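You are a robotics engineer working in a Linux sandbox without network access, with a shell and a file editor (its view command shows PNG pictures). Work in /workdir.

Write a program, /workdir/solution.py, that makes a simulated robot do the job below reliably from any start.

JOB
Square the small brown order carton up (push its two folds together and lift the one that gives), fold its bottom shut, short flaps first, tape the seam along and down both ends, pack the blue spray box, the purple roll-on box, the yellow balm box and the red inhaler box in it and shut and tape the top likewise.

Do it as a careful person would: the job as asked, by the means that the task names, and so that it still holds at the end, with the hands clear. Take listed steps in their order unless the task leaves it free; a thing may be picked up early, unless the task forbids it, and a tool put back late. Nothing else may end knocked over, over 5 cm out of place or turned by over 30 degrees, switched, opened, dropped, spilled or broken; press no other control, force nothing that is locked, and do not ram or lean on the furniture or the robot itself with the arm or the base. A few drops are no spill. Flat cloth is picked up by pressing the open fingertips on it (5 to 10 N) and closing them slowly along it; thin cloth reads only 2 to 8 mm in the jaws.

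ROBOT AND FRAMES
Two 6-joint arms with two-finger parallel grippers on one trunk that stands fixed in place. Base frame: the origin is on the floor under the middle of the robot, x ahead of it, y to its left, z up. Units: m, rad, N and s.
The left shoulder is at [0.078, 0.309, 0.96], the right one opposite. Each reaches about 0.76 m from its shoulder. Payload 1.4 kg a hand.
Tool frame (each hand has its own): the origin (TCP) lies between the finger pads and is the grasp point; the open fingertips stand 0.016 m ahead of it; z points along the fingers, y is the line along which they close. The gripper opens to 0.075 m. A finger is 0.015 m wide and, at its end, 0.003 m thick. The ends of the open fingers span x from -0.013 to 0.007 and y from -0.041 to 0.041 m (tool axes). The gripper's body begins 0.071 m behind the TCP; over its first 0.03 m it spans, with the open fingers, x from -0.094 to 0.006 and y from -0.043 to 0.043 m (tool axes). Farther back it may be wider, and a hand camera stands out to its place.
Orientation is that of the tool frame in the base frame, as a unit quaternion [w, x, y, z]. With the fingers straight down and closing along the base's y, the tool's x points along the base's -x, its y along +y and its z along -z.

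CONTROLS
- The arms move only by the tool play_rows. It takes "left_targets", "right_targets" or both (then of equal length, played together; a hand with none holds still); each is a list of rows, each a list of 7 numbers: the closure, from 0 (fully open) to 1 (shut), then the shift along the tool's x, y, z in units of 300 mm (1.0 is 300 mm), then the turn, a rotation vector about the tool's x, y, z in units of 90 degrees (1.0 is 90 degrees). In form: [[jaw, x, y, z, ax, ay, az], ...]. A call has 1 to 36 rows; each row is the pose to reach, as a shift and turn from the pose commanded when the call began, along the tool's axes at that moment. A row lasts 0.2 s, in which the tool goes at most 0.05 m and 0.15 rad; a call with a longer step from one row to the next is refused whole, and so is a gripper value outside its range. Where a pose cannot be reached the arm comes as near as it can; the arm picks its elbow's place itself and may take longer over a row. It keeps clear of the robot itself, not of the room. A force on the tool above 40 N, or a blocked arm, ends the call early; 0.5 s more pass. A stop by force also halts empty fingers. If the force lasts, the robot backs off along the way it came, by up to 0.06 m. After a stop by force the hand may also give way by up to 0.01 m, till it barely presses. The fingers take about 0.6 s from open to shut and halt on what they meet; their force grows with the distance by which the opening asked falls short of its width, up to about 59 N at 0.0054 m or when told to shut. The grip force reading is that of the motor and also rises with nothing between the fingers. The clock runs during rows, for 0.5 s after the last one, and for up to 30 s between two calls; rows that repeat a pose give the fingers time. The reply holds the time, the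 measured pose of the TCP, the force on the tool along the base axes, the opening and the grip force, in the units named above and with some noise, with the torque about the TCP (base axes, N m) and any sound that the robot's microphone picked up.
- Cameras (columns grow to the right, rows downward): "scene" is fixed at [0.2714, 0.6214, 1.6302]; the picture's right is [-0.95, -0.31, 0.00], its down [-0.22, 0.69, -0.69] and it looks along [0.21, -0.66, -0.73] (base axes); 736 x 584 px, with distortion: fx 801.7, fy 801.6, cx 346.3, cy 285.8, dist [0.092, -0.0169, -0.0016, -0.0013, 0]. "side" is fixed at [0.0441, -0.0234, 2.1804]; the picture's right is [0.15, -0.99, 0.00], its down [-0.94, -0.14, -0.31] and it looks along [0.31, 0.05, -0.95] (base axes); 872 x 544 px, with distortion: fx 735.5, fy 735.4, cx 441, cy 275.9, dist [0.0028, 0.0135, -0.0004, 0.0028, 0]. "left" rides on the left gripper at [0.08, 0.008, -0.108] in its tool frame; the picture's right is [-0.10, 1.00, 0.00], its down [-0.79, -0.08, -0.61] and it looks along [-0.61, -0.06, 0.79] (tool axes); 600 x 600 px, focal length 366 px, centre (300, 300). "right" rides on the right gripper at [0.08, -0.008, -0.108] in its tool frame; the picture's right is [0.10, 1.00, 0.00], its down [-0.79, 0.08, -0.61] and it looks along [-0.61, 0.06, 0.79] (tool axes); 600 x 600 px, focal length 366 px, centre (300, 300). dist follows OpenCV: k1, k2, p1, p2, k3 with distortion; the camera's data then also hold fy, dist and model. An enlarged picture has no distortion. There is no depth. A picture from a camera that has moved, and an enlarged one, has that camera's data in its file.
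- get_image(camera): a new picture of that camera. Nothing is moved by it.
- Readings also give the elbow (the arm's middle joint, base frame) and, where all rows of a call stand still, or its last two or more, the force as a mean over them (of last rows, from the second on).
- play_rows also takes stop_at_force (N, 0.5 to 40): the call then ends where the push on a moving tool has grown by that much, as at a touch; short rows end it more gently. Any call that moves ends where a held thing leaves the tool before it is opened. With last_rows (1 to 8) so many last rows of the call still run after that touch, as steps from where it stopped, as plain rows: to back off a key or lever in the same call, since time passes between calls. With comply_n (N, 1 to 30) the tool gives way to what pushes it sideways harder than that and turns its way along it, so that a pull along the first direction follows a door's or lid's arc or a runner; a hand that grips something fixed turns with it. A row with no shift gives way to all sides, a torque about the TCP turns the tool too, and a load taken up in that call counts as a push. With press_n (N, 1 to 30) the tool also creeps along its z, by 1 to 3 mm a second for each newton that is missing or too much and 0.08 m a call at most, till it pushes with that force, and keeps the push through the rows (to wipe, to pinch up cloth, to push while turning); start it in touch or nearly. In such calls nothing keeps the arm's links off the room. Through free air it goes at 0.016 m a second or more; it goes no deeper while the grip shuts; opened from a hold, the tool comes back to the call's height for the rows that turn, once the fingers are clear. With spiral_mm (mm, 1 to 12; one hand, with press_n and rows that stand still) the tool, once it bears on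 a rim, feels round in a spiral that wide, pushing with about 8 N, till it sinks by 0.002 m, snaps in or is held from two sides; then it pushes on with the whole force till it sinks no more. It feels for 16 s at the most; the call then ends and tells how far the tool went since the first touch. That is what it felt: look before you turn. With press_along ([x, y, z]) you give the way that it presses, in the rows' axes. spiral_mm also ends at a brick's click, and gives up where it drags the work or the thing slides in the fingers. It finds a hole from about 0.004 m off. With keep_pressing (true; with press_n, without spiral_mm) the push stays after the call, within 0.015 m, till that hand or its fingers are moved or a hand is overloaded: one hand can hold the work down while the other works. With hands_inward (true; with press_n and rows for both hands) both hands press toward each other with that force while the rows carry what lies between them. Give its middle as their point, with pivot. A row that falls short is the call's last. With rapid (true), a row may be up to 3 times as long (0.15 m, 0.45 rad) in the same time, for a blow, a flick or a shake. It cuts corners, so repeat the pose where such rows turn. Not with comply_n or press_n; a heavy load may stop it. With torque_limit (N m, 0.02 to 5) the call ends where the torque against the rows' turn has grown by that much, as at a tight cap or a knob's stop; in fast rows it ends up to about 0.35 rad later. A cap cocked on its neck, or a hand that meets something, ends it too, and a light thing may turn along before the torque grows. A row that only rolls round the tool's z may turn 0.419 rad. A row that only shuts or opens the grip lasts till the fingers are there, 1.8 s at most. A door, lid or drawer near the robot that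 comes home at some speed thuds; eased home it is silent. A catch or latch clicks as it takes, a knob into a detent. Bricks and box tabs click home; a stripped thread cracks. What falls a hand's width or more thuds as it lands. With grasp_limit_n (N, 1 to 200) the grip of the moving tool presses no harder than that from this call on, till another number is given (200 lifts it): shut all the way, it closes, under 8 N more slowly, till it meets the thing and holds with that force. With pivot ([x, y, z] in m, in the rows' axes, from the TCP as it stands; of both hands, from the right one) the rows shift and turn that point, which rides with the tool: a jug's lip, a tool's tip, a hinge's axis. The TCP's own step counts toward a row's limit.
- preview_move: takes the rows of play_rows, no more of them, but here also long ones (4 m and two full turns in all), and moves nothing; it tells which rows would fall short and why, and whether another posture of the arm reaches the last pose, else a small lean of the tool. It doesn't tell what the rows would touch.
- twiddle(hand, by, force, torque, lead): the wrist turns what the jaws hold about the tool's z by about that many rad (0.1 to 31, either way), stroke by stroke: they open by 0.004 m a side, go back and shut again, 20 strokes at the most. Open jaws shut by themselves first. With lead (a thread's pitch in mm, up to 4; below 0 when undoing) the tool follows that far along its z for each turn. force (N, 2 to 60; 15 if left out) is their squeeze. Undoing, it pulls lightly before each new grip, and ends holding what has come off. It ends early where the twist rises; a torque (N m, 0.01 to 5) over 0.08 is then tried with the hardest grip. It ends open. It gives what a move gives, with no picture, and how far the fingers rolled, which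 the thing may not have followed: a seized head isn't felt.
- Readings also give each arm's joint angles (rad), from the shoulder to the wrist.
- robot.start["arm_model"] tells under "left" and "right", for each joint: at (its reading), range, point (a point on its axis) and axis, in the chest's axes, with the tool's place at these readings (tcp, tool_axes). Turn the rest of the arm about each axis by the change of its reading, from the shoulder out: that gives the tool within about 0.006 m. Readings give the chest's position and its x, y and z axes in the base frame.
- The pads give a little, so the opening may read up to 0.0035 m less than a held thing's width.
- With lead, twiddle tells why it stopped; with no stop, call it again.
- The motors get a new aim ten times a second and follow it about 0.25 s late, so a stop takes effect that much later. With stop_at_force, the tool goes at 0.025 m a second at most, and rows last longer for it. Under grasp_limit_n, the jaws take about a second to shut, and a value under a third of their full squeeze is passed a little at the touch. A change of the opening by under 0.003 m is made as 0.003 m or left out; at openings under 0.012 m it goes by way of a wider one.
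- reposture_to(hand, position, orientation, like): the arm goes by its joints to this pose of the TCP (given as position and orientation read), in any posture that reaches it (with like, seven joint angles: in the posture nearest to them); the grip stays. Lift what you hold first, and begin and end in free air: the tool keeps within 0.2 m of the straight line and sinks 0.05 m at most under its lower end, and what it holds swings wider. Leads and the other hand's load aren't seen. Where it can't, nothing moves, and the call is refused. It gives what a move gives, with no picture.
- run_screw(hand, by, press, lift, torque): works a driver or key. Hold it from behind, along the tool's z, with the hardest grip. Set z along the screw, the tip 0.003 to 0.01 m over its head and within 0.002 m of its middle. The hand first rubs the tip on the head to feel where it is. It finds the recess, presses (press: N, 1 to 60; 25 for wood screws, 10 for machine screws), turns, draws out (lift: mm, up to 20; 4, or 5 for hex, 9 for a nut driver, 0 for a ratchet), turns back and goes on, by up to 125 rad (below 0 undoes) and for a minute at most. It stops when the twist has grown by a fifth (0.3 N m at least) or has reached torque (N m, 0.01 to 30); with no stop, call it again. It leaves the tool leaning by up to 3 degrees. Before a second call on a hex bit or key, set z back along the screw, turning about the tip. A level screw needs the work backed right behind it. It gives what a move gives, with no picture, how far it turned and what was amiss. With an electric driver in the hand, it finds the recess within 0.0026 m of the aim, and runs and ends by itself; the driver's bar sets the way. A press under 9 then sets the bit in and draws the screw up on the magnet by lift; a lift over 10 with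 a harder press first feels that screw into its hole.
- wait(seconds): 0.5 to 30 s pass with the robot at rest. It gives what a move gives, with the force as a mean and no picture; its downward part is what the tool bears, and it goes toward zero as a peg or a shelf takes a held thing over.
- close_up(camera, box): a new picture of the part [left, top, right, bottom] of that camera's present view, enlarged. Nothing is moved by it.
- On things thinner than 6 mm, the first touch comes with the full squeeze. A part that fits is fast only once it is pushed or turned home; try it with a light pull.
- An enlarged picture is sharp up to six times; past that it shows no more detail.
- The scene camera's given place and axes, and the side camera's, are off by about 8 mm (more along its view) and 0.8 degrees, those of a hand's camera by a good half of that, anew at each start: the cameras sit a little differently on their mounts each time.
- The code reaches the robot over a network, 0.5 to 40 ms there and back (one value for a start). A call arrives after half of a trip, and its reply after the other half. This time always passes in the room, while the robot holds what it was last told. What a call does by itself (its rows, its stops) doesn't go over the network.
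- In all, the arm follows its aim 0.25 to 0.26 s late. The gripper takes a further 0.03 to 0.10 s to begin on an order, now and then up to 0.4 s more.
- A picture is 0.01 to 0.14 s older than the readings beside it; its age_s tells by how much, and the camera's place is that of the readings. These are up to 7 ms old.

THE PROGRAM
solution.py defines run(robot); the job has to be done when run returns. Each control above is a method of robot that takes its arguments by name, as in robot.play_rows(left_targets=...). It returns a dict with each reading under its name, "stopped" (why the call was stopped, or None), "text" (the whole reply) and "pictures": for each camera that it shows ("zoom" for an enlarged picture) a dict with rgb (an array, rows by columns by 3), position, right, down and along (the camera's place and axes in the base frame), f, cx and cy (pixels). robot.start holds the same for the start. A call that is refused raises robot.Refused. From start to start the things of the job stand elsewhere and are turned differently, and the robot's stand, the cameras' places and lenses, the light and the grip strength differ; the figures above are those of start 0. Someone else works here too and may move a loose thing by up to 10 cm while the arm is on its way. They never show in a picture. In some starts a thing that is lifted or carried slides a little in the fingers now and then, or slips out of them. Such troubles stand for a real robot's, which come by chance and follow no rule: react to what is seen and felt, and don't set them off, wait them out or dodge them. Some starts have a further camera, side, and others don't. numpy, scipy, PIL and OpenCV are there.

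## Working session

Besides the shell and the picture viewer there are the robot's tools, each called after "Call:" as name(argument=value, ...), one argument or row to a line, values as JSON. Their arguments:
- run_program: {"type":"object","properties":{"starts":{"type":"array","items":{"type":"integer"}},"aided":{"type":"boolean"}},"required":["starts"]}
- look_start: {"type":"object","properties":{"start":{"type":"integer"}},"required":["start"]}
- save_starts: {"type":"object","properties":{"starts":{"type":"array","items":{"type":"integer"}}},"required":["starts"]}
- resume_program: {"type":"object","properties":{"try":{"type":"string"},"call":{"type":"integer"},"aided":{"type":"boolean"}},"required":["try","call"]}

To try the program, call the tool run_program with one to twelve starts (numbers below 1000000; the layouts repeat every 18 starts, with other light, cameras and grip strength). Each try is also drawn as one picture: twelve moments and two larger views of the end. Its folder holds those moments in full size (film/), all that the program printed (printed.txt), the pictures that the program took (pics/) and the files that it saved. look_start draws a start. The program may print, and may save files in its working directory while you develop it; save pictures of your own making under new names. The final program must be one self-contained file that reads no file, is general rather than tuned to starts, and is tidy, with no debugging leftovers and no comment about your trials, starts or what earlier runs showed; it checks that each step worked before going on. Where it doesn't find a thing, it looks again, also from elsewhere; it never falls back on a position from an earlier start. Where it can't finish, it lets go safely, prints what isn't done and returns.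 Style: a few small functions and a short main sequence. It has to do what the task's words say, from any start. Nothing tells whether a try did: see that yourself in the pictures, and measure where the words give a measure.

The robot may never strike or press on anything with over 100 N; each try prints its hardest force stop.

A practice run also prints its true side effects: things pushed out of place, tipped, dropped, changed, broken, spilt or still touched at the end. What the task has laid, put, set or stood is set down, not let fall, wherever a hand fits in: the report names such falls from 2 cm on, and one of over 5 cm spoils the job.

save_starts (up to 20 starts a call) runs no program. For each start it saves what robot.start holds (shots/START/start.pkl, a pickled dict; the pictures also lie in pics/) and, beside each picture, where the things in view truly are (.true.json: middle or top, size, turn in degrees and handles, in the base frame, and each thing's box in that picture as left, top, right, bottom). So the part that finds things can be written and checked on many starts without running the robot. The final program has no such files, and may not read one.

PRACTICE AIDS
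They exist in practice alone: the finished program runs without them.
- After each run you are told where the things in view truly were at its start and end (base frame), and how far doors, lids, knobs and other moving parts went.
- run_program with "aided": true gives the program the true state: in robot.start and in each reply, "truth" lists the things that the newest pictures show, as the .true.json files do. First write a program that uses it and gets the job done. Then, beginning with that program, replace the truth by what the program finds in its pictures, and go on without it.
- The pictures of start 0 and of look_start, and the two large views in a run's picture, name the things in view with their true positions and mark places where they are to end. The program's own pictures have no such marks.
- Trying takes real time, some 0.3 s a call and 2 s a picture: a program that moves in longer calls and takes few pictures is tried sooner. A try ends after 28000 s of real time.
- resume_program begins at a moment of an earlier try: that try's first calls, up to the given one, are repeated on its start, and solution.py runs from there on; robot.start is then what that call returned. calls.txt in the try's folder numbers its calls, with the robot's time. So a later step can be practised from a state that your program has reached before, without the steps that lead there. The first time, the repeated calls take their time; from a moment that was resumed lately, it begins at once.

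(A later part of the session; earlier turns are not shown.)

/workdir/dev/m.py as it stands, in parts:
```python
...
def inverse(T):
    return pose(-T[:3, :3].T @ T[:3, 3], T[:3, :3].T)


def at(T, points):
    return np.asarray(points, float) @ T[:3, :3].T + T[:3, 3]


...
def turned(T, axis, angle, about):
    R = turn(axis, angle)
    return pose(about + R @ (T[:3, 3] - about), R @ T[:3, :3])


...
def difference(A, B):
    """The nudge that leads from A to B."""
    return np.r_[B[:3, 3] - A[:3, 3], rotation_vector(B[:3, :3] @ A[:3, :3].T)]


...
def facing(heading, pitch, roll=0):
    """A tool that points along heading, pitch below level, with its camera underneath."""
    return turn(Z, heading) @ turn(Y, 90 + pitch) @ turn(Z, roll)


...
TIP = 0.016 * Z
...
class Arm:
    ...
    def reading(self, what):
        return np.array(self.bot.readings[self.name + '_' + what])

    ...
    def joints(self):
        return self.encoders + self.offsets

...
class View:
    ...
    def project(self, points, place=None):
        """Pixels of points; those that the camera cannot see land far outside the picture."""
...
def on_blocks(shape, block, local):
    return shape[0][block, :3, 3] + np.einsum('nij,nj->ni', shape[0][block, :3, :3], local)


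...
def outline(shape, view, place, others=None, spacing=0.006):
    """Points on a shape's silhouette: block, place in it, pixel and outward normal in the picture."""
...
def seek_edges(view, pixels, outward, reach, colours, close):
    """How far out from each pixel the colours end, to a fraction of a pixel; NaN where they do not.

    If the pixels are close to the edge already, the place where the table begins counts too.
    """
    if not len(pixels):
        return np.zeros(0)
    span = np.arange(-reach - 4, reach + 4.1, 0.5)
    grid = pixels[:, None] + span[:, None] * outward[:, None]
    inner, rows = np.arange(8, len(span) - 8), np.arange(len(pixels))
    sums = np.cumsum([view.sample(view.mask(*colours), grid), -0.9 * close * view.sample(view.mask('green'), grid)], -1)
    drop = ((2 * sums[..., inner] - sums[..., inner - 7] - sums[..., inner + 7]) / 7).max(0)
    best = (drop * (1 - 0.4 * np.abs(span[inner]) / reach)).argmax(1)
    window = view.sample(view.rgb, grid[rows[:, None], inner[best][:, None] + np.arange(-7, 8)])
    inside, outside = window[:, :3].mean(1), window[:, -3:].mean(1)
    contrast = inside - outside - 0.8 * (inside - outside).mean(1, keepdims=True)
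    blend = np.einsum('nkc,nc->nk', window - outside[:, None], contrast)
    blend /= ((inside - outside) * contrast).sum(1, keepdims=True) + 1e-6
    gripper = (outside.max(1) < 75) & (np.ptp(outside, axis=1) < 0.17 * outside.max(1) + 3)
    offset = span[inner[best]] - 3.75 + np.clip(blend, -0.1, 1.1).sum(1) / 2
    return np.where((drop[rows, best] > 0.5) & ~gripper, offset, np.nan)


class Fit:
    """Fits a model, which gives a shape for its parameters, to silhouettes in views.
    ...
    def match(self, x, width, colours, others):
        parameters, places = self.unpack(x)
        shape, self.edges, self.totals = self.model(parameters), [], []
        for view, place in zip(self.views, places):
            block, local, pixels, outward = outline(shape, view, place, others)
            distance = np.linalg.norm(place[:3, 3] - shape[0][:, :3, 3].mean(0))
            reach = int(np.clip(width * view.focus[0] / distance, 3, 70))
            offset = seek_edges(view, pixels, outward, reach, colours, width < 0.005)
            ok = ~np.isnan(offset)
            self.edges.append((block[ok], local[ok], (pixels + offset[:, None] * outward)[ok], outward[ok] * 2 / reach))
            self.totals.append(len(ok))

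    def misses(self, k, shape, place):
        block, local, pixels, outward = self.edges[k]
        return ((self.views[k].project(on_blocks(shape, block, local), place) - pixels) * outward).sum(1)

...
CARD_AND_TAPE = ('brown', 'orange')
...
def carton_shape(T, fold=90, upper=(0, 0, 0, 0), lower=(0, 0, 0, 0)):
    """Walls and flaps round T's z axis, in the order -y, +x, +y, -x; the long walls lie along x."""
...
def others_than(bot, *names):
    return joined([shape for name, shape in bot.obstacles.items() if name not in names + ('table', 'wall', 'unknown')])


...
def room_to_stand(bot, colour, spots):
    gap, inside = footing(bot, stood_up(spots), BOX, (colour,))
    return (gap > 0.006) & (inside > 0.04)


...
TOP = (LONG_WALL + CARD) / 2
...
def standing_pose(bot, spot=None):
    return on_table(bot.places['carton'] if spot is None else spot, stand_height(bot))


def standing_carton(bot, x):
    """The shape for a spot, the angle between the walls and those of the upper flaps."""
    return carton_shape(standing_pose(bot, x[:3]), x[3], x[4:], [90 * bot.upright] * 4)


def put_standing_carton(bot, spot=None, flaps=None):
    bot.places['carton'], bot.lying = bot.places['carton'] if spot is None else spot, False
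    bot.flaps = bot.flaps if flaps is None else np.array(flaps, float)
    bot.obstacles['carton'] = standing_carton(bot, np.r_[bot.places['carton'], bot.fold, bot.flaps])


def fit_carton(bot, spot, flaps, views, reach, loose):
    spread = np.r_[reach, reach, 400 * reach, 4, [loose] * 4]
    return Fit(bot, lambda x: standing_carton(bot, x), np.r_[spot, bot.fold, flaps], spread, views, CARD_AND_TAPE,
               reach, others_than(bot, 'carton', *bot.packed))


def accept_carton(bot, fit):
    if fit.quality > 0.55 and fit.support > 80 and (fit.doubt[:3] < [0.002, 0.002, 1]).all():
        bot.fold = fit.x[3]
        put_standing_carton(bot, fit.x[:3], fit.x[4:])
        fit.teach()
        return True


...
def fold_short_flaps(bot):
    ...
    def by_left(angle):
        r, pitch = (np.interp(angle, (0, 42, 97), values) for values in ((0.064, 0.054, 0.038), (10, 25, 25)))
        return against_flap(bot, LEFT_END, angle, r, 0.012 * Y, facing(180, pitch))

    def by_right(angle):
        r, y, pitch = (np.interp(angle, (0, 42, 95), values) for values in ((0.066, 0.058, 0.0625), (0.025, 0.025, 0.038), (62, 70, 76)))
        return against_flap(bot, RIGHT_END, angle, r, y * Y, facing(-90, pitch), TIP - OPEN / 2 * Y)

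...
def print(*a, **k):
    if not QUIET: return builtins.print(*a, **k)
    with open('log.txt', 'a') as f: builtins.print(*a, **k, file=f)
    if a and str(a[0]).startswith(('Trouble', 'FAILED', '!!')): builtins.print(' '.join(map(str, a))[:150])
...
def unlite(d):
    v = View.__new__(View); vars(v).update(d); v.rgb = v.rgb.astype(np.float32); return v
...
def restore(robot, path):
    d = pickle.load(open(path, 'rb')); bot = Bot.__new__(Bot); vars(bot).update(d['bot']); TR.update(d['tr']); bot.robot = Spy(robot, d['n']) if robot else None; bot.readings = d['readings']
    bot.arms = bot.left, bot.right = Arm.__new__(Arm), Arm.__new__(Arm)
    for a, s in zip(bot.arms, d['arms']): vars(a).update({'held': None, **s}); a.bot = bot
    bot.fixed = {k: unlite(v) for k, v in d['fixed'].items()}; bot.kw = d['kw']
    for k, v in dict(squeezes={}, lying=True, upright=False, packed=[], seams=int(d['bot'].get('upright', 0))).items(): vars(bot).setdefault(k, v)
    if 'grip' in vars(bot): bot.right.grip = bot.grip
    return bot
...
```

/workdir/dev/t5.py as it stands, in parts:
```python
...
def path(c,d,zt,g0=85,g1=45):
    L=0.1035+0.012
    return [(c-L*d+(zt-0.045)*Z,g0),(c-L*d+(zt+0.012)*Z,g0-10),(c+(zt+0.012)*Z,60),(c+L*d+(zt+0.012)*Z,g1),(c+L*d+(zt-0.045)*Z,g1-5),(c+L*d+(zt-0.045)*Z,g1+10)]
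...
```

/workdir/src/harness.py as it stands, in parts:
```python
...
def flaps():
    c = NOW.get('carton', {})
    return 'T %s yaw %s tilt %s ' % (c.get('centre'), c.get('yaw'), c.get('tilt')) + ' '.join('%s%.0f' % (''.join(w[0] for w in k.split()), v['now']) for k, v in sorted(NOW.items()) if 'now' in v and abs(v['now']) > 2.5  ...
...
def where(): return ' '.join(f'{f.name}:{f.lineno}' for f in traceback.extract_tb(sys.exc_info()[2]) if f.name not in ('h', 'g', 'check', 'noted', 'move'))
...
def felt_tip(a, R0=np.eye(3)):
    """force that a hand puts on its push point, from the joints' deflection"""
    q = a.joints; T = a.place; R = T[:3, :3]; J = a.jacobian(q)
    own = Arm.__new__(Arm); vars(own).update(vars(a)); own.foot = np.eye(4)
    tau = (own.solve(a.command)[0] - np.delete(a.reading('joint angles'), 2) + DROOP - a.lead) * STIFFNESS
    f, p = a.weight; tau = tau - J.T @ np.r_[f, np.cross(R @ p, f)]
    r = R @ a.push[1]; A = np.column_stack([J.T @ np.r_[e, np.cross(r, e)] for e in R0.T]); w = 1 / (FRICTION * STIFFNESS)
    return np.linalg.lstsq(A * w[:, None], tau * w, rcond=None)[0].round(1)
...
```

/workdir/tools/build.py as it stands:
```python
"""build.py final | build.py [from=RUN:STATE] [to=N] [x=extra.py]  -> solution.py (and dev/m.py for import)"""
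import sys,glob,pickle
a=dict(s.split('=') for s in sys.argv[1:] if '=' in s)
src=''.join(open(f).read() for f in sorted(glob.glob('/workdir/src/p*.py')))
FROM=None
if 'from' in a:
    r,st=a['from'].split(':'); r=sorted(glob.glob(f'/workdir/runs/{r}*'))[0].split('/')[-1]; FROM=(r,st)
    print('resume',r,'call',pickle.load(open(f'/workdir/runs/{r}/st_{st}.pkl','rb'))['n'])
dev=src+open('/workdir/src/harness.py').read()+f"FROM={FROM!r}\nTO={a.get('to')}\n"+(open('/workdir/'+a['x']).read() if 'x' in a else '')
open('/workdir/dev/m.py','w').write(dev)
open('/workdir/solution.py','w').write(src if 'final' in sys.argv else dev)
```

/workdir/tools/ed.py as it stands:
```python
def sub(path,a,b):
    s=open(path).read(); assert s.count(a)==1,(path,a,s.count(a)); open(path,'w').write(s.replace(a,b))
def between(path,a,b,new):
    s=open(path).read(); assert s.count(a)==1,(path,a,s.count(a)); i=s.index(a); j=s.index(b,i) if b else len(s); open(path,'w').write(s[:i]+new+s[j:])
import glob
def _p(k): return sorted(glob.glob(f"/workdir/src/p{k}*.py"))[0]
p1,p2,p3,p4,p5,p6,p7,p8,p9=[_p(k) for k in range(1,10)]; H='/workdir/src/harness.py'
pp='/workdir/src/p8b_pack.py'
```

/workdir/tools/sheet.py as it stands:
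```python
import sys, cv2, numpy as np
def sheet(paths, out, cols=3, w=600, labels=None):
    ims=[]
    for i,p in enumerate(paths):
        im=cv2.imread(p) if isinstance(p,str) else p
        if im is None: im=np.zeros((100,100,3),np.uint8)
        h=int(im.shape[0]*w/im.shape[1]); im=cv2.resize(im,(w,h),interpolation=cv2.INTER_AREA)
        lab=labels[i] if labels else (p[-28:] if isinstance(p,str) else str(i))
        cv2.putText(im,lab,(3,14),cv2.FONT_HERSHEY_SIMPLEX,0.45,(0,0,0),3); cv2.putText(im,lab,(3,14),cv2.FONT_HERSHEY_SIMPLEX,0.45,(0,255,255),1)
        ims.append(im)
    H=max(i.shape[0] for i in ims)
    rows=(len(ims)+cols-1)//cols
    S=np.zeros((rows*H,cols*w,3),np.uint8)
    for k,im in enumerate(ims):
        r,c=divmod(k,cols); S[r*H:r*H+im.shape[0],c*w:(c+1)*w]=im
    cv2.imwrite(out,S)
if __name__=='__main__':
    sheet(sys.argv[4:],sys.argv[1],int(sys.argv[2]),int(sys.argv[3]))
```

```bash
cd /workdir && python3 tools/sheet.py v/a.png 3 420 runs/109_start5/pics/133_left.png runs/109_start5/pics/134_right.png runs/109_start5/pics/135_zoom.png runs/109_start5/pics/154_left.png runs/109_start5/pics/155_right.png runs/109_start5/pics/156_zoom.png; sed -n '/^BOX = \|^BOX,/p;/def box_size/,/^def survey/p' src/p4*.py
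```

```text
BOX = np.array([0.128, 0.035, 0.082])
def box_size(flat):
    return BOX[[0, 2, 1]] if flat else BOX


def box_shape(spot, flat):
    return block_on_table(spot, box_size(flat))


def leaflet_shape(spot):
    depth, width, height = LEAFLET
    slope = turn(Y, LEAFLET_LEAN - 90)
    length = height / slope[2, 0]
    return blocks((on_table(spot) @ pose(-depth / 2 * X, slope) @ pose(length / 2 * X), (length, width, 0.002)))


def block_on_table(spot, size):
    return blocks((on_table(spot, size[2] / 2), size))


def gun_shape(T):
    """The tape roll and the handle."""
    roll = [(pose(ROLL, turn(Z, angle)), (0.1075, 0.0142, 0.05)) for angle in range(0, 180, 15)]
    return moved(blocks(*roll, (pose(HANDLE), (0.13, 0.021, 0.033))), T)


def gun_bulk(T):
    return moved(blocks((pose(ROLL), (0.11, 0.11, 0.058)), (pose(HANDLE), (0.13, 0.025, 0.036)),
                        (pose([0.12, -0.035, 0]), (0.07, 0.06, 0.058))), T)


# ---------------------------------------------------------------------------- getting bearings

def rest_pose(arm):
    return pose([0.18, -0.55 * arm.side, 1.05], facing(-65 * arm.side, 72))


def rest(*arms):
    for arm in arms:
        arm.travel(rest_pose(arm))


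def viewpoints(arm, target, distances=(0.25, 0.4), slopes=(35, 85), headings=(0, 360), margin=0.04):
    """Free postures from which the hand's camera sees target above the fingers."""
    random, count = np.random.default_rng(int(arm.bot.readings['t'])), 8000
    angles = random.uniform([headings[0], 90 + slopes[0], 0], [headings[1], 90 + slopes[1], 360], (count, 3))
    cameras = np.tile(np.eye(4), (count, 1, 1))
    cameras[:, :3, :3] = Rotation.from_euler('ZYZ', angles, degrees=True).as_matrix()
    cameras[:, :3, 3] = target - cameras[:, :3, 2] * random.uniform(*distances, (count, 1))
    off_centre = hinge(0, random.uniform(-0.35, -0.15, count), 0) @ hinge(1, random.uniform(-0.2, 0.2, count), 0)
    q, room = arm.solve(cameras @ off_centre @ inverse(arm.mount))
    q = q[room > 0.1][:400]
    return q[arm.clearance(q) > margin] if len(q) else q


def many_viewpoints(arm, target, count):
    """Varied postures to see target from, as near and steep as the arm's reach allows."""
    for farthest, flattest in ((0.42, 35), (0.52, 28), (0.62, 22)):
        postures = viewpoints(arm, target, (0.27, farthest), (flattest, 85))
        if len(postures) > 100:
            break
    check(len(postures) > count, 'the %s arm has no place to look from' % arm.name)
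    return varied(postures, arm.aim, count)


def look_at(arm, target, unlike=None, **limits):
    """Takes a picture of target from the nearest good posture, on another side than unlike."""
    postures = viewpoints(arm, target, **limits)
    check(len(postures), 'the %s arm has no place to look from' % arm.name)
    cost = np.linalg.norm((postures - arm.aim) * [2, 2, 2, 1, 1, 0.7], axis=1)
    if unlike is not None:
        eyes = (arm.tool(postures) @ arm.mount)[:, :3, 3]
        cost -= 15 * np.linalg.norm(eyes - unlike.place[:3, 3], axis=1).clip(0, 0.2)
    arm.travel(arm.tool(postures[cost.argmin()]))
    return arm.bot.look(arm)


def varied(postures, start, count):
    """Some postures that differ much from each other, in an order that is quick to go through."""
    chosen, tour = [postures[np.abs(postures - start).max(1).argmin()]], [start]
    while len(chosen) < count:
        nearest = np.linalg.norm((postures[:, None] - chosen) * [2, 1.5, 1.5, 1, 1, 0.7], axis=2).min(1)
        chosen.append(postures[nearest.argmax()])
    while chosen:
        tour.append(chosen.pop(np.abs(np.array(chosen) - tour[-1]).max(1).argmin()))
    return tour[1:]


def balance_colours(bot, view, spot):
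    """Learns a camera's colour cast from the card."""
    patch = np.random.default_rng(0).uniform(-0.1, 0.1, (200, 3)) * [1, 1, 0]
    points = at(on_table(spot, 0.009), patch)
    if view.shows(points).sum() > 20:
        tint = np.median(view.sample(view.rgb, view.project(points[view.shows(points)])), axis=0) / CARD_COLOUR
        bot.tints[view.camera] = np.clip(bot.tints.get(view.camera, 1) * tint / tint.mean(), 0.85, 1.15)


def fingertip_pixels(arm, views):
    """Where the open fingers end in a hand's pictures: they are what stays dark in all of them."""
    brightest, pixels = np.max([view.rgb.max(-1) for view in views], 0), []
    for column, row in views[0].project(FINGERTIPS, arm.lens).round().astype(int) - 50:
        window = brightest[row:row + 100, column:column + 100]
        light = np.median(window[:20])
        dark = cv2.morphologyEx(ramp(window, 0.7 * light, 0.55 * light), cv2.MORPH_OPEN, np.ones((3, 3)))
        widths = dark.sum(1)
        top = np.argmax(widths > 3)
        check(top > 0, 'the fingertips are not clearly seen')
        pixels.append((column + np.average(np.arange(100), weights=dark[top:top + 4].sum(0)),
                       row + top - (widths[top] - 3) / (widths[top] - widths[top - 1])))
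    return np.array(pixels)


def fingertip_equations(bot, arm, views):
    """What the fingertips in a hand's pictures tell of the errors, linearised."""
    def pixels(errors):
        return views[0].project(FINGERTIPS, arm.fixtures(errors[18 * bot.arms.index(arm):][:18])[1]).ravel() / 1.5

    rates = np.column_stack([pixels(bot.errors + step) - pixels(bot.errors) for step in 1e-5 * np.eye(48)]) / 1e-5
    return rates, fingertip_pixels(arm, views).ravel() / 1.5 - pixels(bot.errors) + rates @ bot.errors


def find_flat_carton(bot, views):
    score, spot = locate(views, ('brown',), FLAT_CARTON)
    check(score > 0.4, 'the flat carton is not in sight')
    spot[2] = wrap(spot[2] + 90, 180) - 90
    return Fit(bot, lying_carton, spot, [0.02, 0.02, 5], views, ('brown',), 0.03).x


def put_flat_carton(bot, spot):
    bot.places['carton'], bot.obstacles['carton'] = spot, block_on_table(spot, FLAT_CARTON)


def sight(bot, view, shape, reach):
    """Whether a view shows the shape well; the calibration learns from it if so."""
    fit = Fit(bot, lambda _: shape, [], [], [view], ('brown',), reach)
    if fit.quality > 0.5 and fit.support > 60:
        fit.teach()
        return True


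def settle_calibration(bot, spot, views, equations):
    """Weighs all views of the carton and the fingertips together; gives the carton's spot."""
    rates, seen = (np.concatenate(part) for part in zip(*equations))
    covariance = np.linalg.inv(rates.T @ rates + np.diag(ERROR_SPREAD ** -2))
    bot.root = np.linalg.cholesky(covariance)
    pull = np.linalg.solve(bot.root, covariance @ rates.T @ seen - bot.errors)
    fit = Fit(bot, lying_carton, spot, [0.03, 0.03, 5], views, ('brown',), 0.008, pull=pull)
    check(np.mean(np.array(fit.hits) < 0.4 * np.array(fit.totals)) < 0.2, 'the views of the carton do not agree')
    fit.teach()
    return fit.x


def calibrate(bot):
    """Looks at the flat carton from many postures to learn the errors of arms and cameras."""
    bot.obstacles = {'unknown': blocks((pose([0.5, 0, TABLE]), (1, 2, 0.2)), (pose([0.8, 0, 1]), (0.45, 2, 0.6)))}
    bot.errors, bot.root = 0 * bot.errors, np.diag(ERROR_SPREAD)
    bot.learn(0 * bot.errors, np.eye(len(bot.errors)))
    rest(*bot.arms)
    spot = find_flat_carton(bot, bot.look_fixed())
    middle, shape, equations = np.r_[spot[:2], TABLE], lying_carton(spot), []
    views = [view for view in bot.look_fixed(middle, 0.25) if sight(bot, view, shape, 0.035)]
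    for arm in bot.arms:
        own = []
        for q in many_viewpoints(arm, middle, 8):
            arm.travel(arm.tool(q), OPEN)
            view = bot.look(arm)
            own += [view] if sight(bot, view, shape, 0.025 if len(own) > 1 else 0.07) else []
        check(len(own) > 4, 'the %s camera saw too little of the carton' % arm.name)
        equations.append(fingertip_equations(bot, arm, own))
        views += own
        rest(arm)
    put_flat_carton(bot, settle_calibration(bot, spot, views, equations))
    for view in {view.camera: view for view in views}.values():
        balance_colours(bot, view, bot.places['carton'])


def rectangle_round(cells):
    """The rectangle round points along whose sides most of them lie: its spot and size, short side first."""
    def flush(heading):
        local = cells @ turn(Z, heading)[:2, :2]
        return (np.minimum(local - local.min(0), local.max(0) - local) < 0.012).sum() * (np.diff(np.ptp(local, axis=0))[0] > 0)

    heading = max(np.arange(-90, 90, 0.5), key=flush)
    R = turn(Z, heading)[:2, :2]
    return np.r_[R @ ((cells @ R).min(0) + (cells @ R).max(0)) / 2, heading], np.ptp(cells @ R, axis=0)


def find_table(bot, views):
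    """The table's frame has its origin in the middle of the front edge and x pointing inward."""
    grid = Map()
    green = cv2.morphologyEx(np.uint8(grid.colour(views, ('green',), [0]) > 0.45), cv2.MORPH_OPEN, np.ones((5, 5)))
    _, labels, stats, _ = cv2.connectedComponentsWithStats(green)
    cells = grid.points[(stats[labels, cv2.CC_STAT_AREA] > 200) & (green > 0)][:, :2]
    check(len(cells) > 2000, 'the table is not in sight')
    middle, size = rectangle_round(cells)
    centre, heading, size = on_table(middle), middle[2], size + grid.CELL
    bot.table, bot.table_size = centre @ pose(-size[0] / 2 * X), size
    bot.obstacles['table'] = blocks((centre @ pose(-0.1 * Z), (size[0] + 0.01, 2.5, 0.2)))
    inside = (np.abs(at(inverse(centre), grid.points)[..., :2]) < size / 2).all(-1)
    card = grid.colour(views, ('white',), [0]) - 3 * grid.colour(views, ('green',), [0])
    _, spot = grid.search(card * inside, LEAFLET, [heading])
    bot.places['leaflet'] = Fit(bot, leaflet_shape, spot, [0.02, 0.02, 3], views, ('white',), 0.03).x
    bot.obstacles['leaflet'] = joined([leaflet_shape(bot.places['leaflet']),
                                       block_on_table(bot.places['leaflet'], LEAFLET[:2] + (0.02,))])
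    bot.obstacles['wall'] = blocks((bot.table @ pose((size[0] + 0.1) * X), (0.2, 2.5, 2)))


def others_than(bot, *names):
    return joined([shape for name, shape in bot.obstacles.items() if name not in names + ('table', 'wall', 'unknown')])


@contextlib.contextmanager
def supposing(bot, **shapes):
    known, bot.obstacles = bot.obstacles, bot.obstacles | shapes
    try:
        yield
    finally:
        bot.obstacles = known


def find_gun(bot, views, near=None):
    grid = Map() if near is None else Map(near[:2], (0.3, 0.3))
    roll = grid.cover(grid.colour(views, ('orange', 'red'), [0.01, 0.03, 0.05]), (0.09, 0.09), 0)
    roll = np.minimum(roll, 3 * grid.cover(grid.colour(views, ('orange',), [0.01, 0.03, 0.05]), (0.09, 0.09), 0))
    check(roll.max() > 0.35, 'the tape gun is not in sight')
    middle = grid.points.reshape(-1, 3)[roll.argmax()]
    spots = [np.r_[(middle - turn(Z, heading) @ ROLL)[:2], heading] for heading in range(-180, 180, 4)]
    handle = HANDLE + np.linspace(-0.06, 0.06, 13)[:, None] * X
    red = np.array([[np.prod(view.share(at(on_table(spot, GUN_LEVEL), handle), 'red')) for view in views] for spot in spots])
    best = red.sum(1).argmax()
    check(red[best].max() > 6, "the tape gun's handle is not in sight")
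    fit = Fit(bot, lambda s: gun_shape(on_table(s, GUN_LEVEL)), spots[best], [0.02, 0.02, 10], views, ('orange', 'red'), 0.015)
    check(fit.support > 30, 'the tape gun is not clearly seen')
    bot.places['gun'], bot.obstacles['gun'] = fit.x, gun_bulk(on_table(fit.x, GUN_LEVEL))


def search_gun(bot, views, near=None):
    """Finds the tape gun in the views, or else in new ones."""
    for slopes in ((45, 85), (30, 60)):
        with contextlib.suppress(Trouble):
            return find_gun(bot, views, near)
        target = at(bot.table, [0.2, 0.15 - bot.table_size[1] / 2, 0]) if near is None else on_table(near)[:3, 3]
        views = [look_at(bot.right, target, distances=(0.3, 0.5), slopes=slopes)] + bot.look_fixed()
    find_gun(bot, views)


def box_candidates(bot, colour, views):
    """Rough spots where the views show a box of this colour on the table, standing or flat."""
    grid = Map()
    x, y, _ = np.moveaxis(at(inverse(bot.table), grid.points), -1, 0)
    allowed = (x > -0.04) & (x < bot.table_size[0]) & (np.abs(y) < bot.table_size[1] / 2 + 0.04)
    allowed &= gap_to_shape(np.insert(grid.points + (TABLE + GUN_LEVEL) * Z, 3, 0, -1)[:, :, None], bot.obstacles['gun']) > 0.01
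    for flat in (False, True):
        size = box_size(flat)
        heights = size[2] * np.array([0.2, 0.5, 0.9])
        values = (grid.colour(views, (colour,), heights) - grid.colour(views, ('green',), heights)) * allowed
        score, spot = grid.search(values, size)
        if score > 0.15:
            yield spot, flat


def fit_box(bot, colour, spot, flat, views, reach):
    return Fit(bot, lambda s: box_shape(s, flat), spot, [reach, reach, 800 * reach], views, (colour, 'white'), reach,
               others_than(bot, colour))


def accept_box(bot, colour, fit, flat, least):
    if fit.quality > least and fit.support > 40 and (fit.doubt < [0.003, 0.003, 2]).all():
        put_box(bot, colour, fit.x, flat)
        if fit.quality > 0.6:
            fit.teach()
        return True


def find_box(bot, colour, views):
    """Whether the views show the box clearly anywhere on the table."""
    fits = [(fit_box(bot, colour, spot, flat, views, 0.018), flat) for spot, flat in box_candidates(bot, colour, views)]
    return fits and accept_box(bot, colour, *max(fits, key=lambda found: found[0].quality), 0.45)


def put_box(bot, colour, spot, flat):
    bot.places[colour], bot.flat[colour], bot.obstacles[colour] = spot, flat, box_shape(spot, flat)


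def look_round(bot, target, slopes):
    """Two close views of target by the nearer arm, which keeps above all boxes, and the fixed views."""
    arm = min(bot.arms, key=lambda a: np.linalg.norm(a.shoulder - target))
    with supposing(bot, unknown=bot.obstacles.get('unknown', blocks((bot.table, (2, 2, 0.18))))):
        views = [look_at(arm, target, distances=(0.25, 0.45), slopes=slopes)]
        views.append(look_at(arm, target, views[0], distances=(0.25, 0.45), slopes=slopes))
        rest(*bot.arms)
    return views + bot.look_fixed()


def search_box(bot, colour, views):
    """Finds a box in the views, or else in new ones."""
    for slopes in ((45, 85), (30, 60), (65, 88), None):
        if find_box(bot, colour, views):
            return
        check(slopes, 'the %s box is not to be found' % colour)
        spots = [spot for spot, _ in box_candidates(bot, colour, views)] + [bot.places.get(colour, [0.45, 0.1])]
        views = look_round(bot, np.r_[spots[0][:2], TABLE + 0.03], slopes)


def track_box(bot, colour, *arms):
    """Looks at a box where it should be, and farther afield if it is not there."""
    spot, flat = bot.places[colour], bot.flat[colour]
    views = [bot.look(arm) for arm in arms] + bot.look_fixed(on_table(spot, 0.03)[:3, 3])
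    if not accept_box(bot, colour, fit_box(bot, colour, spot, flat, views, 0.012), flat, 0.55):
        search_box(bot, colour, views)


def survey(bot):
```

View /workdir/v/a.png

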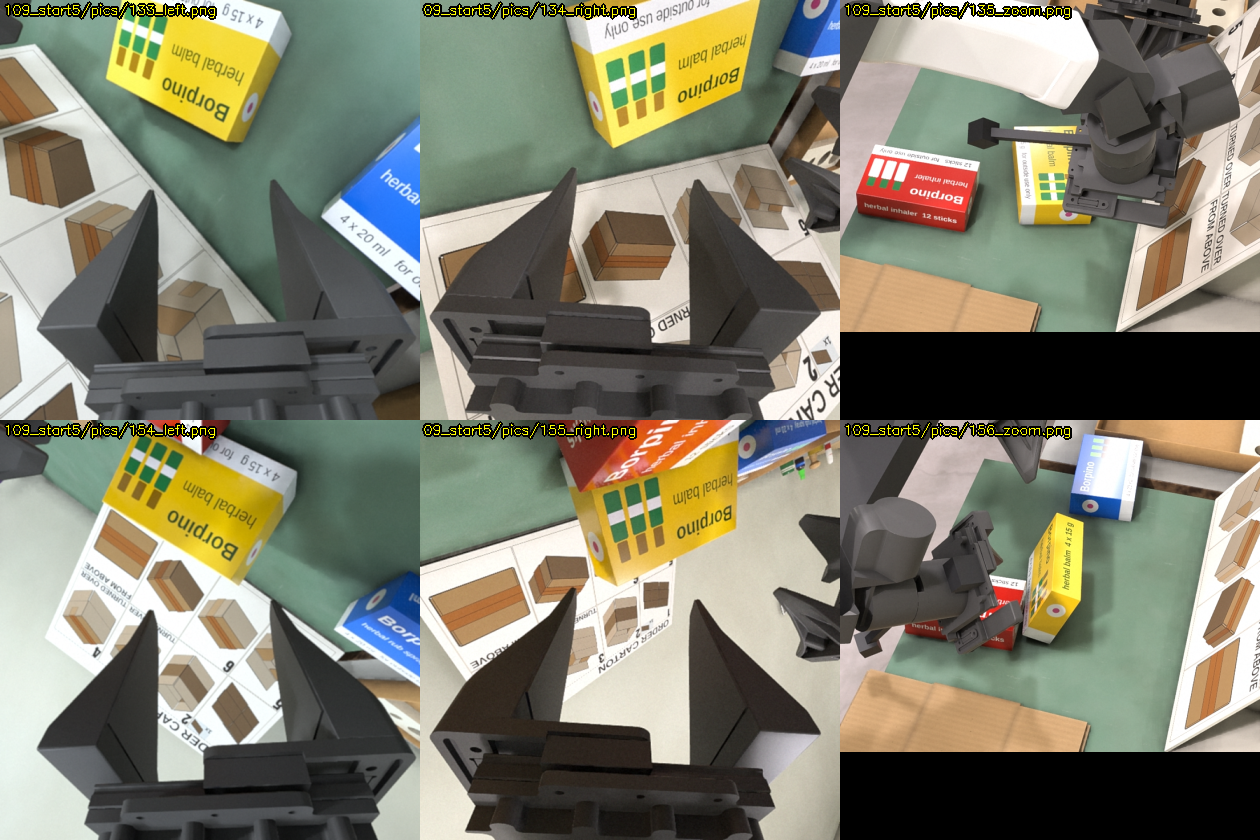

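```bash
cd /workdir && cat > dev/q.py <<'E'
import sys,pickle; sys.path.insert(0,'/workdir/dev')
from m import *
import m
def load(run,name):
    bot=restore(None,f'/workdir/runs/{run}/st_{name}.pkl'); views=[unlite(v) for v in pickle.load(open(f'/workdir/runs/{run}/views_{name}.pkl','rb'))]
    return bot,views
def draw(fit,others=None):
    ims=[]
    shape=fit.model(fit.x)
    for k,(v,place) in enumerate(zip(fit.views,fit.places)):
        im=v.rgb[...,::-1].clip(0,255).astype(np.uint8).copy()
        for p in outline(shape,v,place,others)[2]: cv2.circle(im,(int(round(p[0])),int(round(p[1]))),2,(0,0,255),-1)
        b,l,px,o=fit.edges[k]; ok=np.abs(fit.misses(k,shape,place))<1
        for p in v.project(on_blocks(shape,b,l),place)[ok]: cv2.circle(im,(int(round(p[0])),int(round(p[1]))),2,(0,255,0),-1)
        ims.append(im)
    return ims
def sheet(ims,path='/workdir/v/a.png',cols=3,w=480):
    ims=[cv2.resize(i,(w,int(w*i.shape[0]/i.shape[1])),interpolation=cv2.INTER_AREA) for i in ims]; h=min(max(i.shape[0] for i in ims),int(w*0.8))
    ims=[np.pad(i[:h],((0,h-i[:h].shape[0]),(0,0),(0,0))) for i in ims]; ims+=[0*ims[0]]*(-len(ims)%cols)
    cv2.imwrite(path,np.vstack([np.hstack(ims[k:k+cols]) for k in range(0,len(ims),cols)]))
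E
ls runs/109_start[678]/views_q* | tr '\n' ' '; python3 - <<'E'
import sys; sys.path.insert(0,'/workdir/dev')
from q import *
ims=[]
for run,n in (('109_start7','q621'),('109_start8','q603')):
    bot,views=load(run,n); print(bot.kw, bot.places['carton'],bot.flaps)
    f=fit_carton(bot,bot.places['carton'],bot.flaps,views,0.015,10); print(f.x,f.quality,f.hits,f.totals,f.doubt)
    ims+=draw(f,others_than(bot,'carton'))
sheet(ims)
E
```

```text
runs/109_start7/views_q621.pkl runs/109_start7/views_q713.pkl runs/109_start8/views_q576.pkl runs/109_start8/views_q603.pkl runs/109_start8/views_q691.pkl runs/109_start8/views_q711.pkl runs/109_start8/views_q775.pkl 
```

View /workdir/v/a.png

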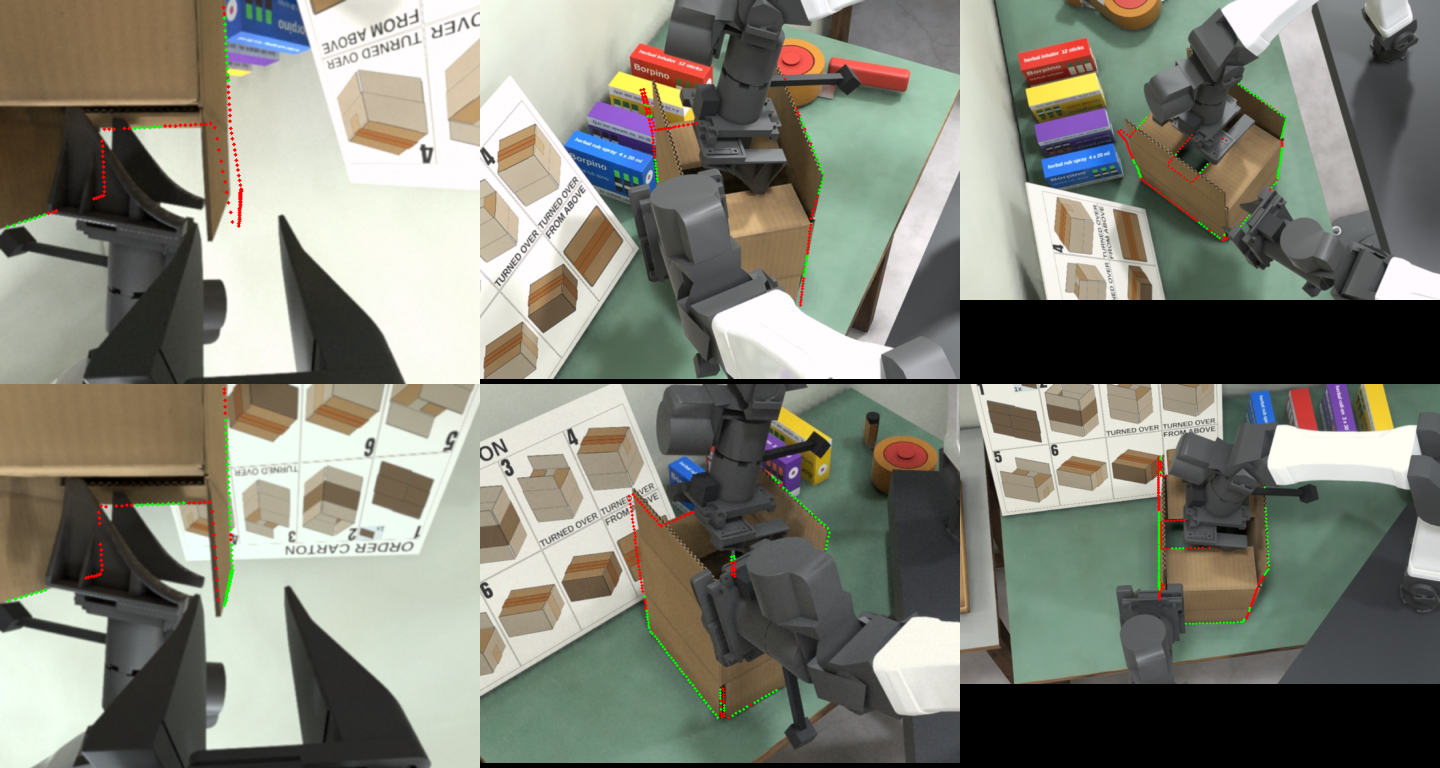

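```bash
cd /workdir && rm -f log.txt && echo "m.QUIET=False; import builtins; print=builtins.print" >> dev/q.py && sed -n '/^def carton_shape/,/^def box_size/p' src/p4*.py && python3 - <<'E'
import sys; sys.path.insert(0,'tools')
from ed import *
sub(p3,"""    \"\"\"How far out from each pixel the colours end, to a fraction of a pixel; NaN where they do not.

    If the pixels are close to the edge already, the place where the table begins counts too.
    \"\"\"
    if not len(pixels):
        return np.zeros(0)""","""    \"\"\"How far out from each pixel the colours end (NaN where they do not), and whether a gripper is there.

    If the pixels are close to the edge already, the place where the table begins counts too.
    \"\"\"
    if not len(pixels):
        return np.zeros(0), np.zeros(0, bool)""")
sub(p3,"return np.where((drop[rows, best] > 0.5) & ~gripper, offset, np.nan)","return np.where((drop[rows, best] > 0.5) & ~gripper, offset, np.nan), gripper")
sub(p3,"offset = seek_edges(","offset, hidden = seek_edges(")
sub(p3,"self.totals.append(len(ok))","self.totals.append(len(ok) - hidden.sum())")
E
python3 tools/build.py; cat > /tmp/t1.py <<'E'
import sys,glob; sys.path.insert(0,'/workdir/dev')
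from q import *
def leaning(bot,x):
    K=standing_pose(bot,x[:3]); K=turned(K,K[:3,0],x[8],at(K,TOP*Z))
    return carton_shape(K,x[3],x[4:8],[90]*4 if bot.upright else [x[9],0,x[10],0])
for p in sorted(glob.glob('/workdir/runs/109_start*/views_q*.pkl')):
    run,n=p.split('/')[3],p.split('_')[-1][:-4]
    bot,views=load(run,n)
    f=fit_carton(bot,bot.places['carton'],bot.flaps,views,0.015,10); print(run,n,'q0 %.2f'%bot.kw['q'],f.x.round(3),'%.2f'%f.quality,f.hits,f.totals)
    f=Fit(bot,lambda x: leaning(bot,x),np.r_[bot.places['carton'],bot.fold,bot.flaps,0,0,0],np.r_[0.015,0.015,6,4,[10]*4,1,2,2],views,CARD_AND_TAPE,0.015,others_than(bot,'carton'))
    print('      ',f.x.round(3),'%.2f'%f.quality,f.hits,f.totals)
E
python3 /tmp/t1.py | sed 's/  */ /g'
```

```text
def carton_shape(T, fold=90, upper=(0, 0, 0, 0), lower=(0, 0, 0, 0)):
    """Walls and flaps round T's z axis, in the order -y, +x, +y, -x; the long walls lie along x."""
    sides, parts = (LONG * X, WIDE * way(fold)), []
    for k, sign in enumerate((1, 1, -1, -1)):
        width, height = (WIDE, SHORT_WALL) if k % 2 else (LONG, LONG_WALL)
        along = sign * sides[k % 2] / width
        out = np.array([along[1], -along[0], 0])
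        middle = sides[1 - k % 2] * (sign if k % 2 else -sign) / 2 + out * CARD / 2
        parts.append((pose(middle, np.column_stack([along, Z, out])), (width, height, CARD)))
        for end, angle in ((1, np.radians(upper[k])), (-1, np.radians(lower[k]))):
            free, face = end * Z * np.cos(angle) - out * np.sin(angle), end * out * np.cos(angle) + Z * np.sin(angle)
            parts.append((pose(middle + (end * Z * height + free * FLAP) / 2, np.column_stack([along, free, face])),
                          (width - 2 * SLOT, FLAP, CARD)))
    return moved(blocks(*parts), T)


def lying_pose(spot, fold):
    """The carton on a long wall, with the end that is to be uppermost to the right of the heading."""
    return on_table(spot, CARD + WIDE * way(fold)[1] / 2) @ pose(0, turn(X, 90))


def lying_carton(spot, fold=2, shut=False):
    return carton_shape(lying_pose(spot, fold), fold, lower=[90 * shut] * 4)


def box_size(flat):
109_start7 q621 q0 0.36 [ 0.421 -0.182 128.116 90.068 -6.754 94.425 -7.852 92.512] 0.41 [25, 38, 95] [np.int64(103), np.int64(120), np.int64(167)]
 [ 0.418 -0.187 128.564 90.49 -10.024 96.285 -0.622 96.113 -2.827 -0.608 2.974] 0.62 [44, 80, 118] [np.int64(103), np.int64(137), np.int64(148)]
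109_start7 q713 q0 0.61 [ 0.415 -0.176 128.383 88.783 89.729 95.232 0.116 87.771] 0.77 [73, 124, 126] [np.int64(100), np.int64(173), np.int64(147)]
 [ 0.416 -0.175 128.367 88.698 89.661 95.232 -0.176 88.318 0.066 3.423 -1.294] 0.86 [77, 135, 137] [np.int64(101), np.int64(163), np.int64(144)]
109_start8 q576 q0 0.64 [ 0.396 -0.15 128.037 91.653 -3.351 -0.624 0.206 -1.451] 0.80 [118, 117, 110, 86] [np.int64(153), np.int64(126), np.int64(128), np.int64(135)]
 [ 0.396 -0.15 127.975 91.675 -3.327 -0.663 0.247 -1.459 0.06 -0.21 0.787] 0.80 [120, 119, 118, 91] [np.int64(158), np.int64(128), np.int64(135), np.int64(140)]
109_start8 q603 q0 0.49 [ 0.389 -0.155 127.631 91.279 -0.011 95.779 -6.986 94.198] 0.55 [74, 89, 135] [np.int64(98), np.int64(154), np.int64(291)]
 [ 0.385 -0.159 127.597 91.967 -2.767 96.689 -0.536 95.117 -2.083 -0.483 2.518] 0.89 [90, 120, 139] [np.int64(99), np.int64(143), np.int64(152)]
109_start8 q691 q0 0.57 [ 0.386 -0.153 127.313 89.894 -3.783 94.113 0.175 93.419] 0.70 [106, 115, 120] [np.int64(114), np.int64(143), np.int64(232)]
 [ 0.386 -0.153 127.272 89.96 -3.339 94.048 -0.091 93.139 0.2 0.262 3.068] 0.84 [72, 120, 120] [np.int64(79), np.int64(147), np.int64(144)]
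109_start8 q711 q0 0.61 [ 0.388 -0.151 127.203 90.282 88.001 89.188 0.453 92.446] 0.77 [59, 140, 156] [np.int64(71), np.int64(207), np.int64(182)]
 [ 0.388 -0.151 127.232 90.122 83.992 89.025 0.225 92.366 0.054 2.802 -0.362] 0.78 [19, 154, 152] [np.int64(76), np.int64(183), np.int64(160)]
109_start8 q775 q0 0.48 [ 0.392 -0.148 127.119 89.822 73.27 89.353 88.105 93.284] 0.49 [32, 72, 80] [np.int64(105), np.int64(161), np.int64(113)]
 [ 0.392 -0.148 127.151 89.767 73.006 89.353 88.048 93.284 -0.059 4.173 0.215] 0.58 [30, 77, 90] [np.int64(103), np.int64(118), np.int64(116)]
```

```bash
cd /workdir && python3 - <<'E'
import sys; sys.path.insert(0,'tools')
from ed import *
sub(p7,'''    """The shape for a spot, the angle between the walls and those of the upper flaps."""
    return carton_shape(standing_pose(bot, x[:3]), x[3], x[4:], [90 * bot.upright] * 4)''','''    """The shape for a spot, the angle between the walls, those of the upper flaps, and maybe how it and its legs lean."""
    K, (lean, far, near) = standing_pose(bot, x[:3]), x[8:] if len(x) > 8 and not bot.upright else (0, 0, 0)
    return carton_shape(turned(K, K[:3, 0], lean, at(K, TOP * Z)), x[3], x[4:8], np.array([far, 0, near, 0]) + 90 * bot.upright)''')
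sub(p7,'''    spread = np.r_[reach, reach, 400 * reach, 4, [loose] * 4]
    return Fit(bot, lambda x: standing_carton(bot, x), np.r_[spot, bot.fold, flaps], spread,''','''    spread = np.r_[reach, reach, 400 * reach, 4, [loose] * 4, 1.5, 2, 2]
    return Fit(bot, lambda x: standing_carton(bot, x), np.r_[spot, bot.fold, flaps, 0, 0, 0], spread,''')
sub(p7,"put_standing_carton(bot, fit.x[:3], fit.x[4:])","put_standing_carton(bot, fit.x[:3], fit.x[4:8])")
sub(p7,"angle, r, 0.012 * Y, facing(180, pitch))","angle, r, 0.022 * Y, facing(180, pitch))")
sub(p7,"r, y, pitch = (np.interp(angle, (0, 42, 95), values) for values in ((0.066, 0.058, 0.0625), (0.025, 0.025, 0.038), (62, 70, 76)))","r, pitch = (np.interp(angle, (0, 42, 95), values) for values in ((0.066, 0.058, 0.0625), (62, 70, 76)))")
sub(p7,"angle, r, y * Y, facing(-90, pitch)","angle, r, 0.034 * Y, facing(-90, pitch)")
sub(p3,"len(ok) - hidden.sum())","int((~hidden).sum()))")
sub(p5,"return (gap > 0.006) & (inside > 0.04)","return (gap > 0.016) & (inside > 0.04)")
E
python3 tools/build.py; python3 - <<'E'
import sys; sys.path.insert(0,'/workdir/dev')
from q import *
bot,views=load('109_start8','q775')
f=fit_carton(bot,bot.places['carton'],bot.flaps,views,0.015,3); print(f.x,f.quality)
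ims=draw(f,others_than(bot,'carton'))
bot,views=load('109_start7','q621')
f=fit_carton(bot,bot.places['carton'],bot.flaps,views,0.015,10); print(f.x,f.quality)
sheet(ims+draw(f,others_than(bot,'carton')))
E
sed -n '765,800p' runs/109_start8/calls.txt | cut -c1-60 | tr '\n' ';'
```

```text
[  0.392  -0.148 127.153  89.791  87.411  89.353  89.96   93.134  -0.031   4.126   0.157] 0.6158730158730159
[  0.418  -0.187 128.599  90.486  -9.245  96.299  -0.392  94.256  -2.968  -0.489   2.775] 0.6175710594315246
765 1357.8 s play_rows;766 1358.7 s play_rows;767 1359.6 s play_rows;768 1361.5 s play_rows;769 1362.8 s play_rows;770 1365.0 s play_rows;771 1373.1 s play_rows;772 1374.4 s play_rows;773 1374.6 s get_image;774 1374.9 s close_up;775 1375.3 s close_up;776 1377.6 s play_rows;777 1378.9 s play_rows;778 1379.8 s play_rows;779 1381.0 s play_rows;780 1382.9 s play_rows;781 1388.3 s play_rows;782 1396.4 s play_rows;783 1397.7 s play_rows;784 1400.2 s play_rows;785 1401.2 s play_rows;786 1403.1 s play_rows;787 1404.1 s play_rows;788 1406.0 s play_rows;789 1408.2 s play_rows;790 1408.4 s get_image;791 1408.7 s close_up;792 1409.0 s close_up;793 1416.1 s play_rows;794 1417.1 s play_rows;795 1418.1 s play_rows;796 1419.2 s play_rows;797 1420.4 s play_rows;798 1420.6 s get_image;799 1421.0 s get_image;800 1433.6 s close_up;
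```

View /workdir/v/a.png

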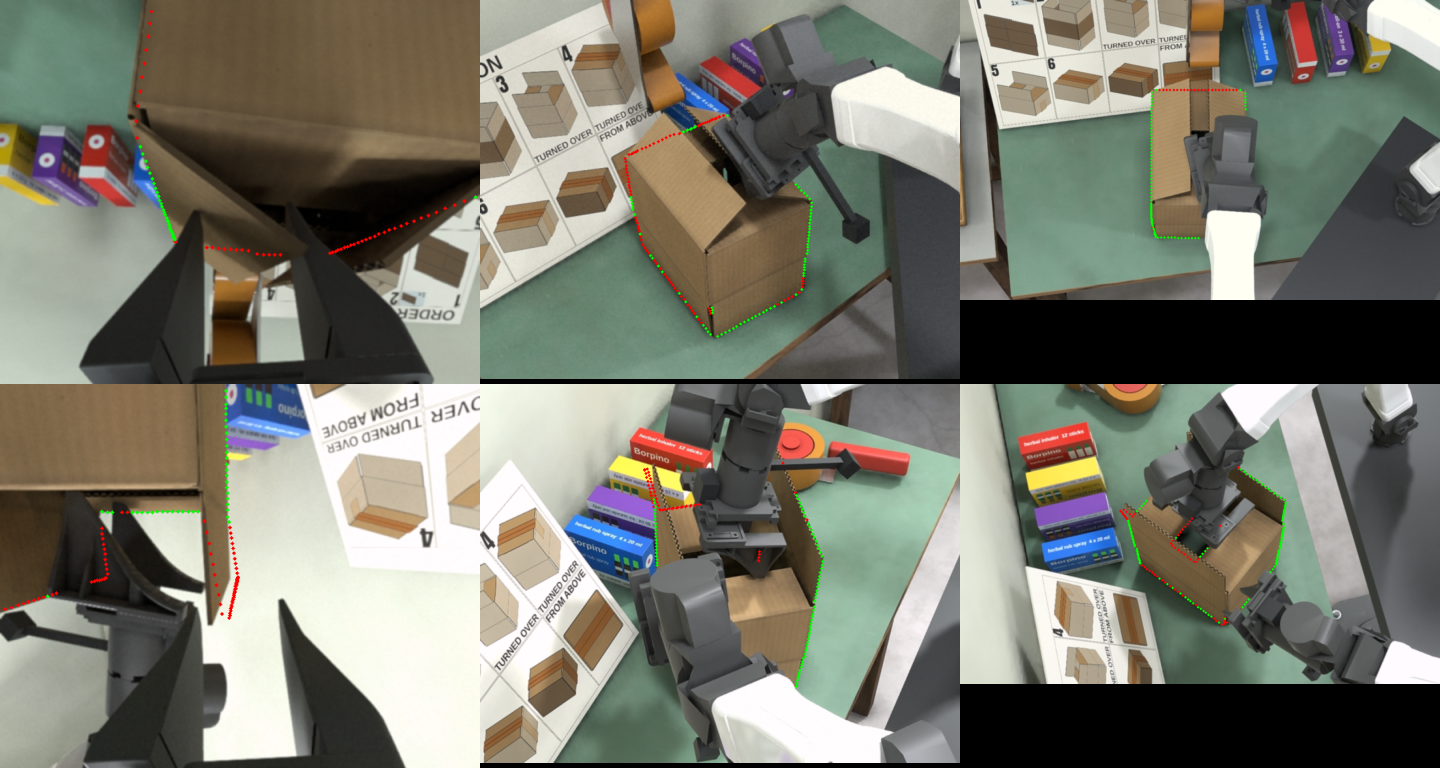

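```bash
cd /workdir && ls runs/109_start8/st_c7* runs/109_start6/st_c[45]* runs/109_start7/st_c7* runs/107_start16/st_c[48]*| tr '\n' ' '; python3 - <<'E'
import sys,glob; sys.path.insert(0,'/workdir/dev')
from q import *
for run,n in (('109_start8','c732'),('109_start8','c775'),('109_start6','c499'),('109_start7','c734'),('107_start16','c415'),('107_start16','c881')):
    try: bot=restore(None,f'/workdir/runs/{run}/st_{n}.pkl')
    except Exception as e: print(run,n,'no'); continue
    K=standing_pose(bot); L=bot.left
    print(run,n,'tip',((at(inverse(K)@L.place,TIP)-TOP*Z)*1000).round(0),'goal',((at(inverse(K)@L.goal,TIP)-TOP*Z)*1000).round(0),'F',felt_tip(L,K[:3,:3]),L.push,'trim',L.trim.round(3),'op',L.reading('opening'),np.degrees(difference(L.goal,L.place)[3:]).round(1), L.joints.round(2))
E
```

```text
runs/107_start16/st_c415.pkl runs/107_start16/st_c499.pkl runs/107_start16/st_c809.pkl runs/107_start16/st_c881.pkl runs/109_start6/st_c499.pkl runs/109_start6/st_c590.pkl runs/109_start7/st_c734.pkl runs/109_start8/st_c732.pkl runs/109_start8/st_c775.pkl 109_start8 c732 tip [62. 30. 14.] goal [71.  0.  0.] F [ -2.5  -4.2 -14.9] (array([ -0.,  -0., -12.]), array([0.   , 0.   , 0.016])) trim [-0.002 -0.002  0.006 -0.01   0.008 -0.001] op 0.0408 [-5.3  2.9 -3.2] [1.05 0.37 1.6  0.49 1.69 0.33]
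109_start8 c775 tip [61. 27. 13.] goal [71.  0.  0.] F [ -2.1  -3.9 -14.3] (array([ -0.,  -0., -12.]), array([0.   , 0.   , 0.016])) trim [-0.002 -0.002  0.006 -0.01   0.008 -0.001] op 0.0413 [-5.3  3.2 -2.8] [1.04 0.37 1.6  0.49 1.69 0.33]
109_start6 c499 tip [69.  2. -1.] goal [69.  0.  0.] F [ -1.2  -1.  -12.6] (array([ -0.,  -0., -12.]), array([0.   , 0.   , 0.016])) trim [-0.005  0.     0.005 -0.016  0.006 -0.005] op 0.0397 [-0.   0.6 -0.8] [0.96 0.55 1.39 0.57 1.71 0.22]
109_start7 c734 tip [72.  7.  0.] goal [73.  0.  0.] F [ -0.6  -1.2 -12.2] (array([ -0.,  -0., -12.]), array([0.   , 0.   , 0.016])) trim [-0.002  0.001 -0.006  0.008  0.004 -0.002] op 0.0398 [-0.1  1.  -1.5] [0.98 0.56 1.37 0.58 1.74 0.26]
107_start16 c415 tip [74.  3. -1.] goal [73.  0.  0.] F [ -1.1  -0.5 -12.6] (array([ -0.,  -0., -12.]), array([0.   , 0.   , 0.016])) trim [ 0.001 -0.002  0.005 -0.004  0.007  0.002] op 0.0398 [ 0.4  0.6 -0.3] [1.   0.56 1.38 0.59 1.78 0.3 ]
107_start16 c881 tip [69.  2. -1.] goal [69.  0. -0.] F [ -1.   -0.4 -12.3] (array([ -0.,  -0., -12.]), array([0.   , 0.   , 0.016])) trim [ 0.     0.    -0.004 -0.005  0.004 -0.001] op 0.0398 [ 0.6  0.3 -0.7] [0.98 0.63 1.55 0.33 1.77 0.28]
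```

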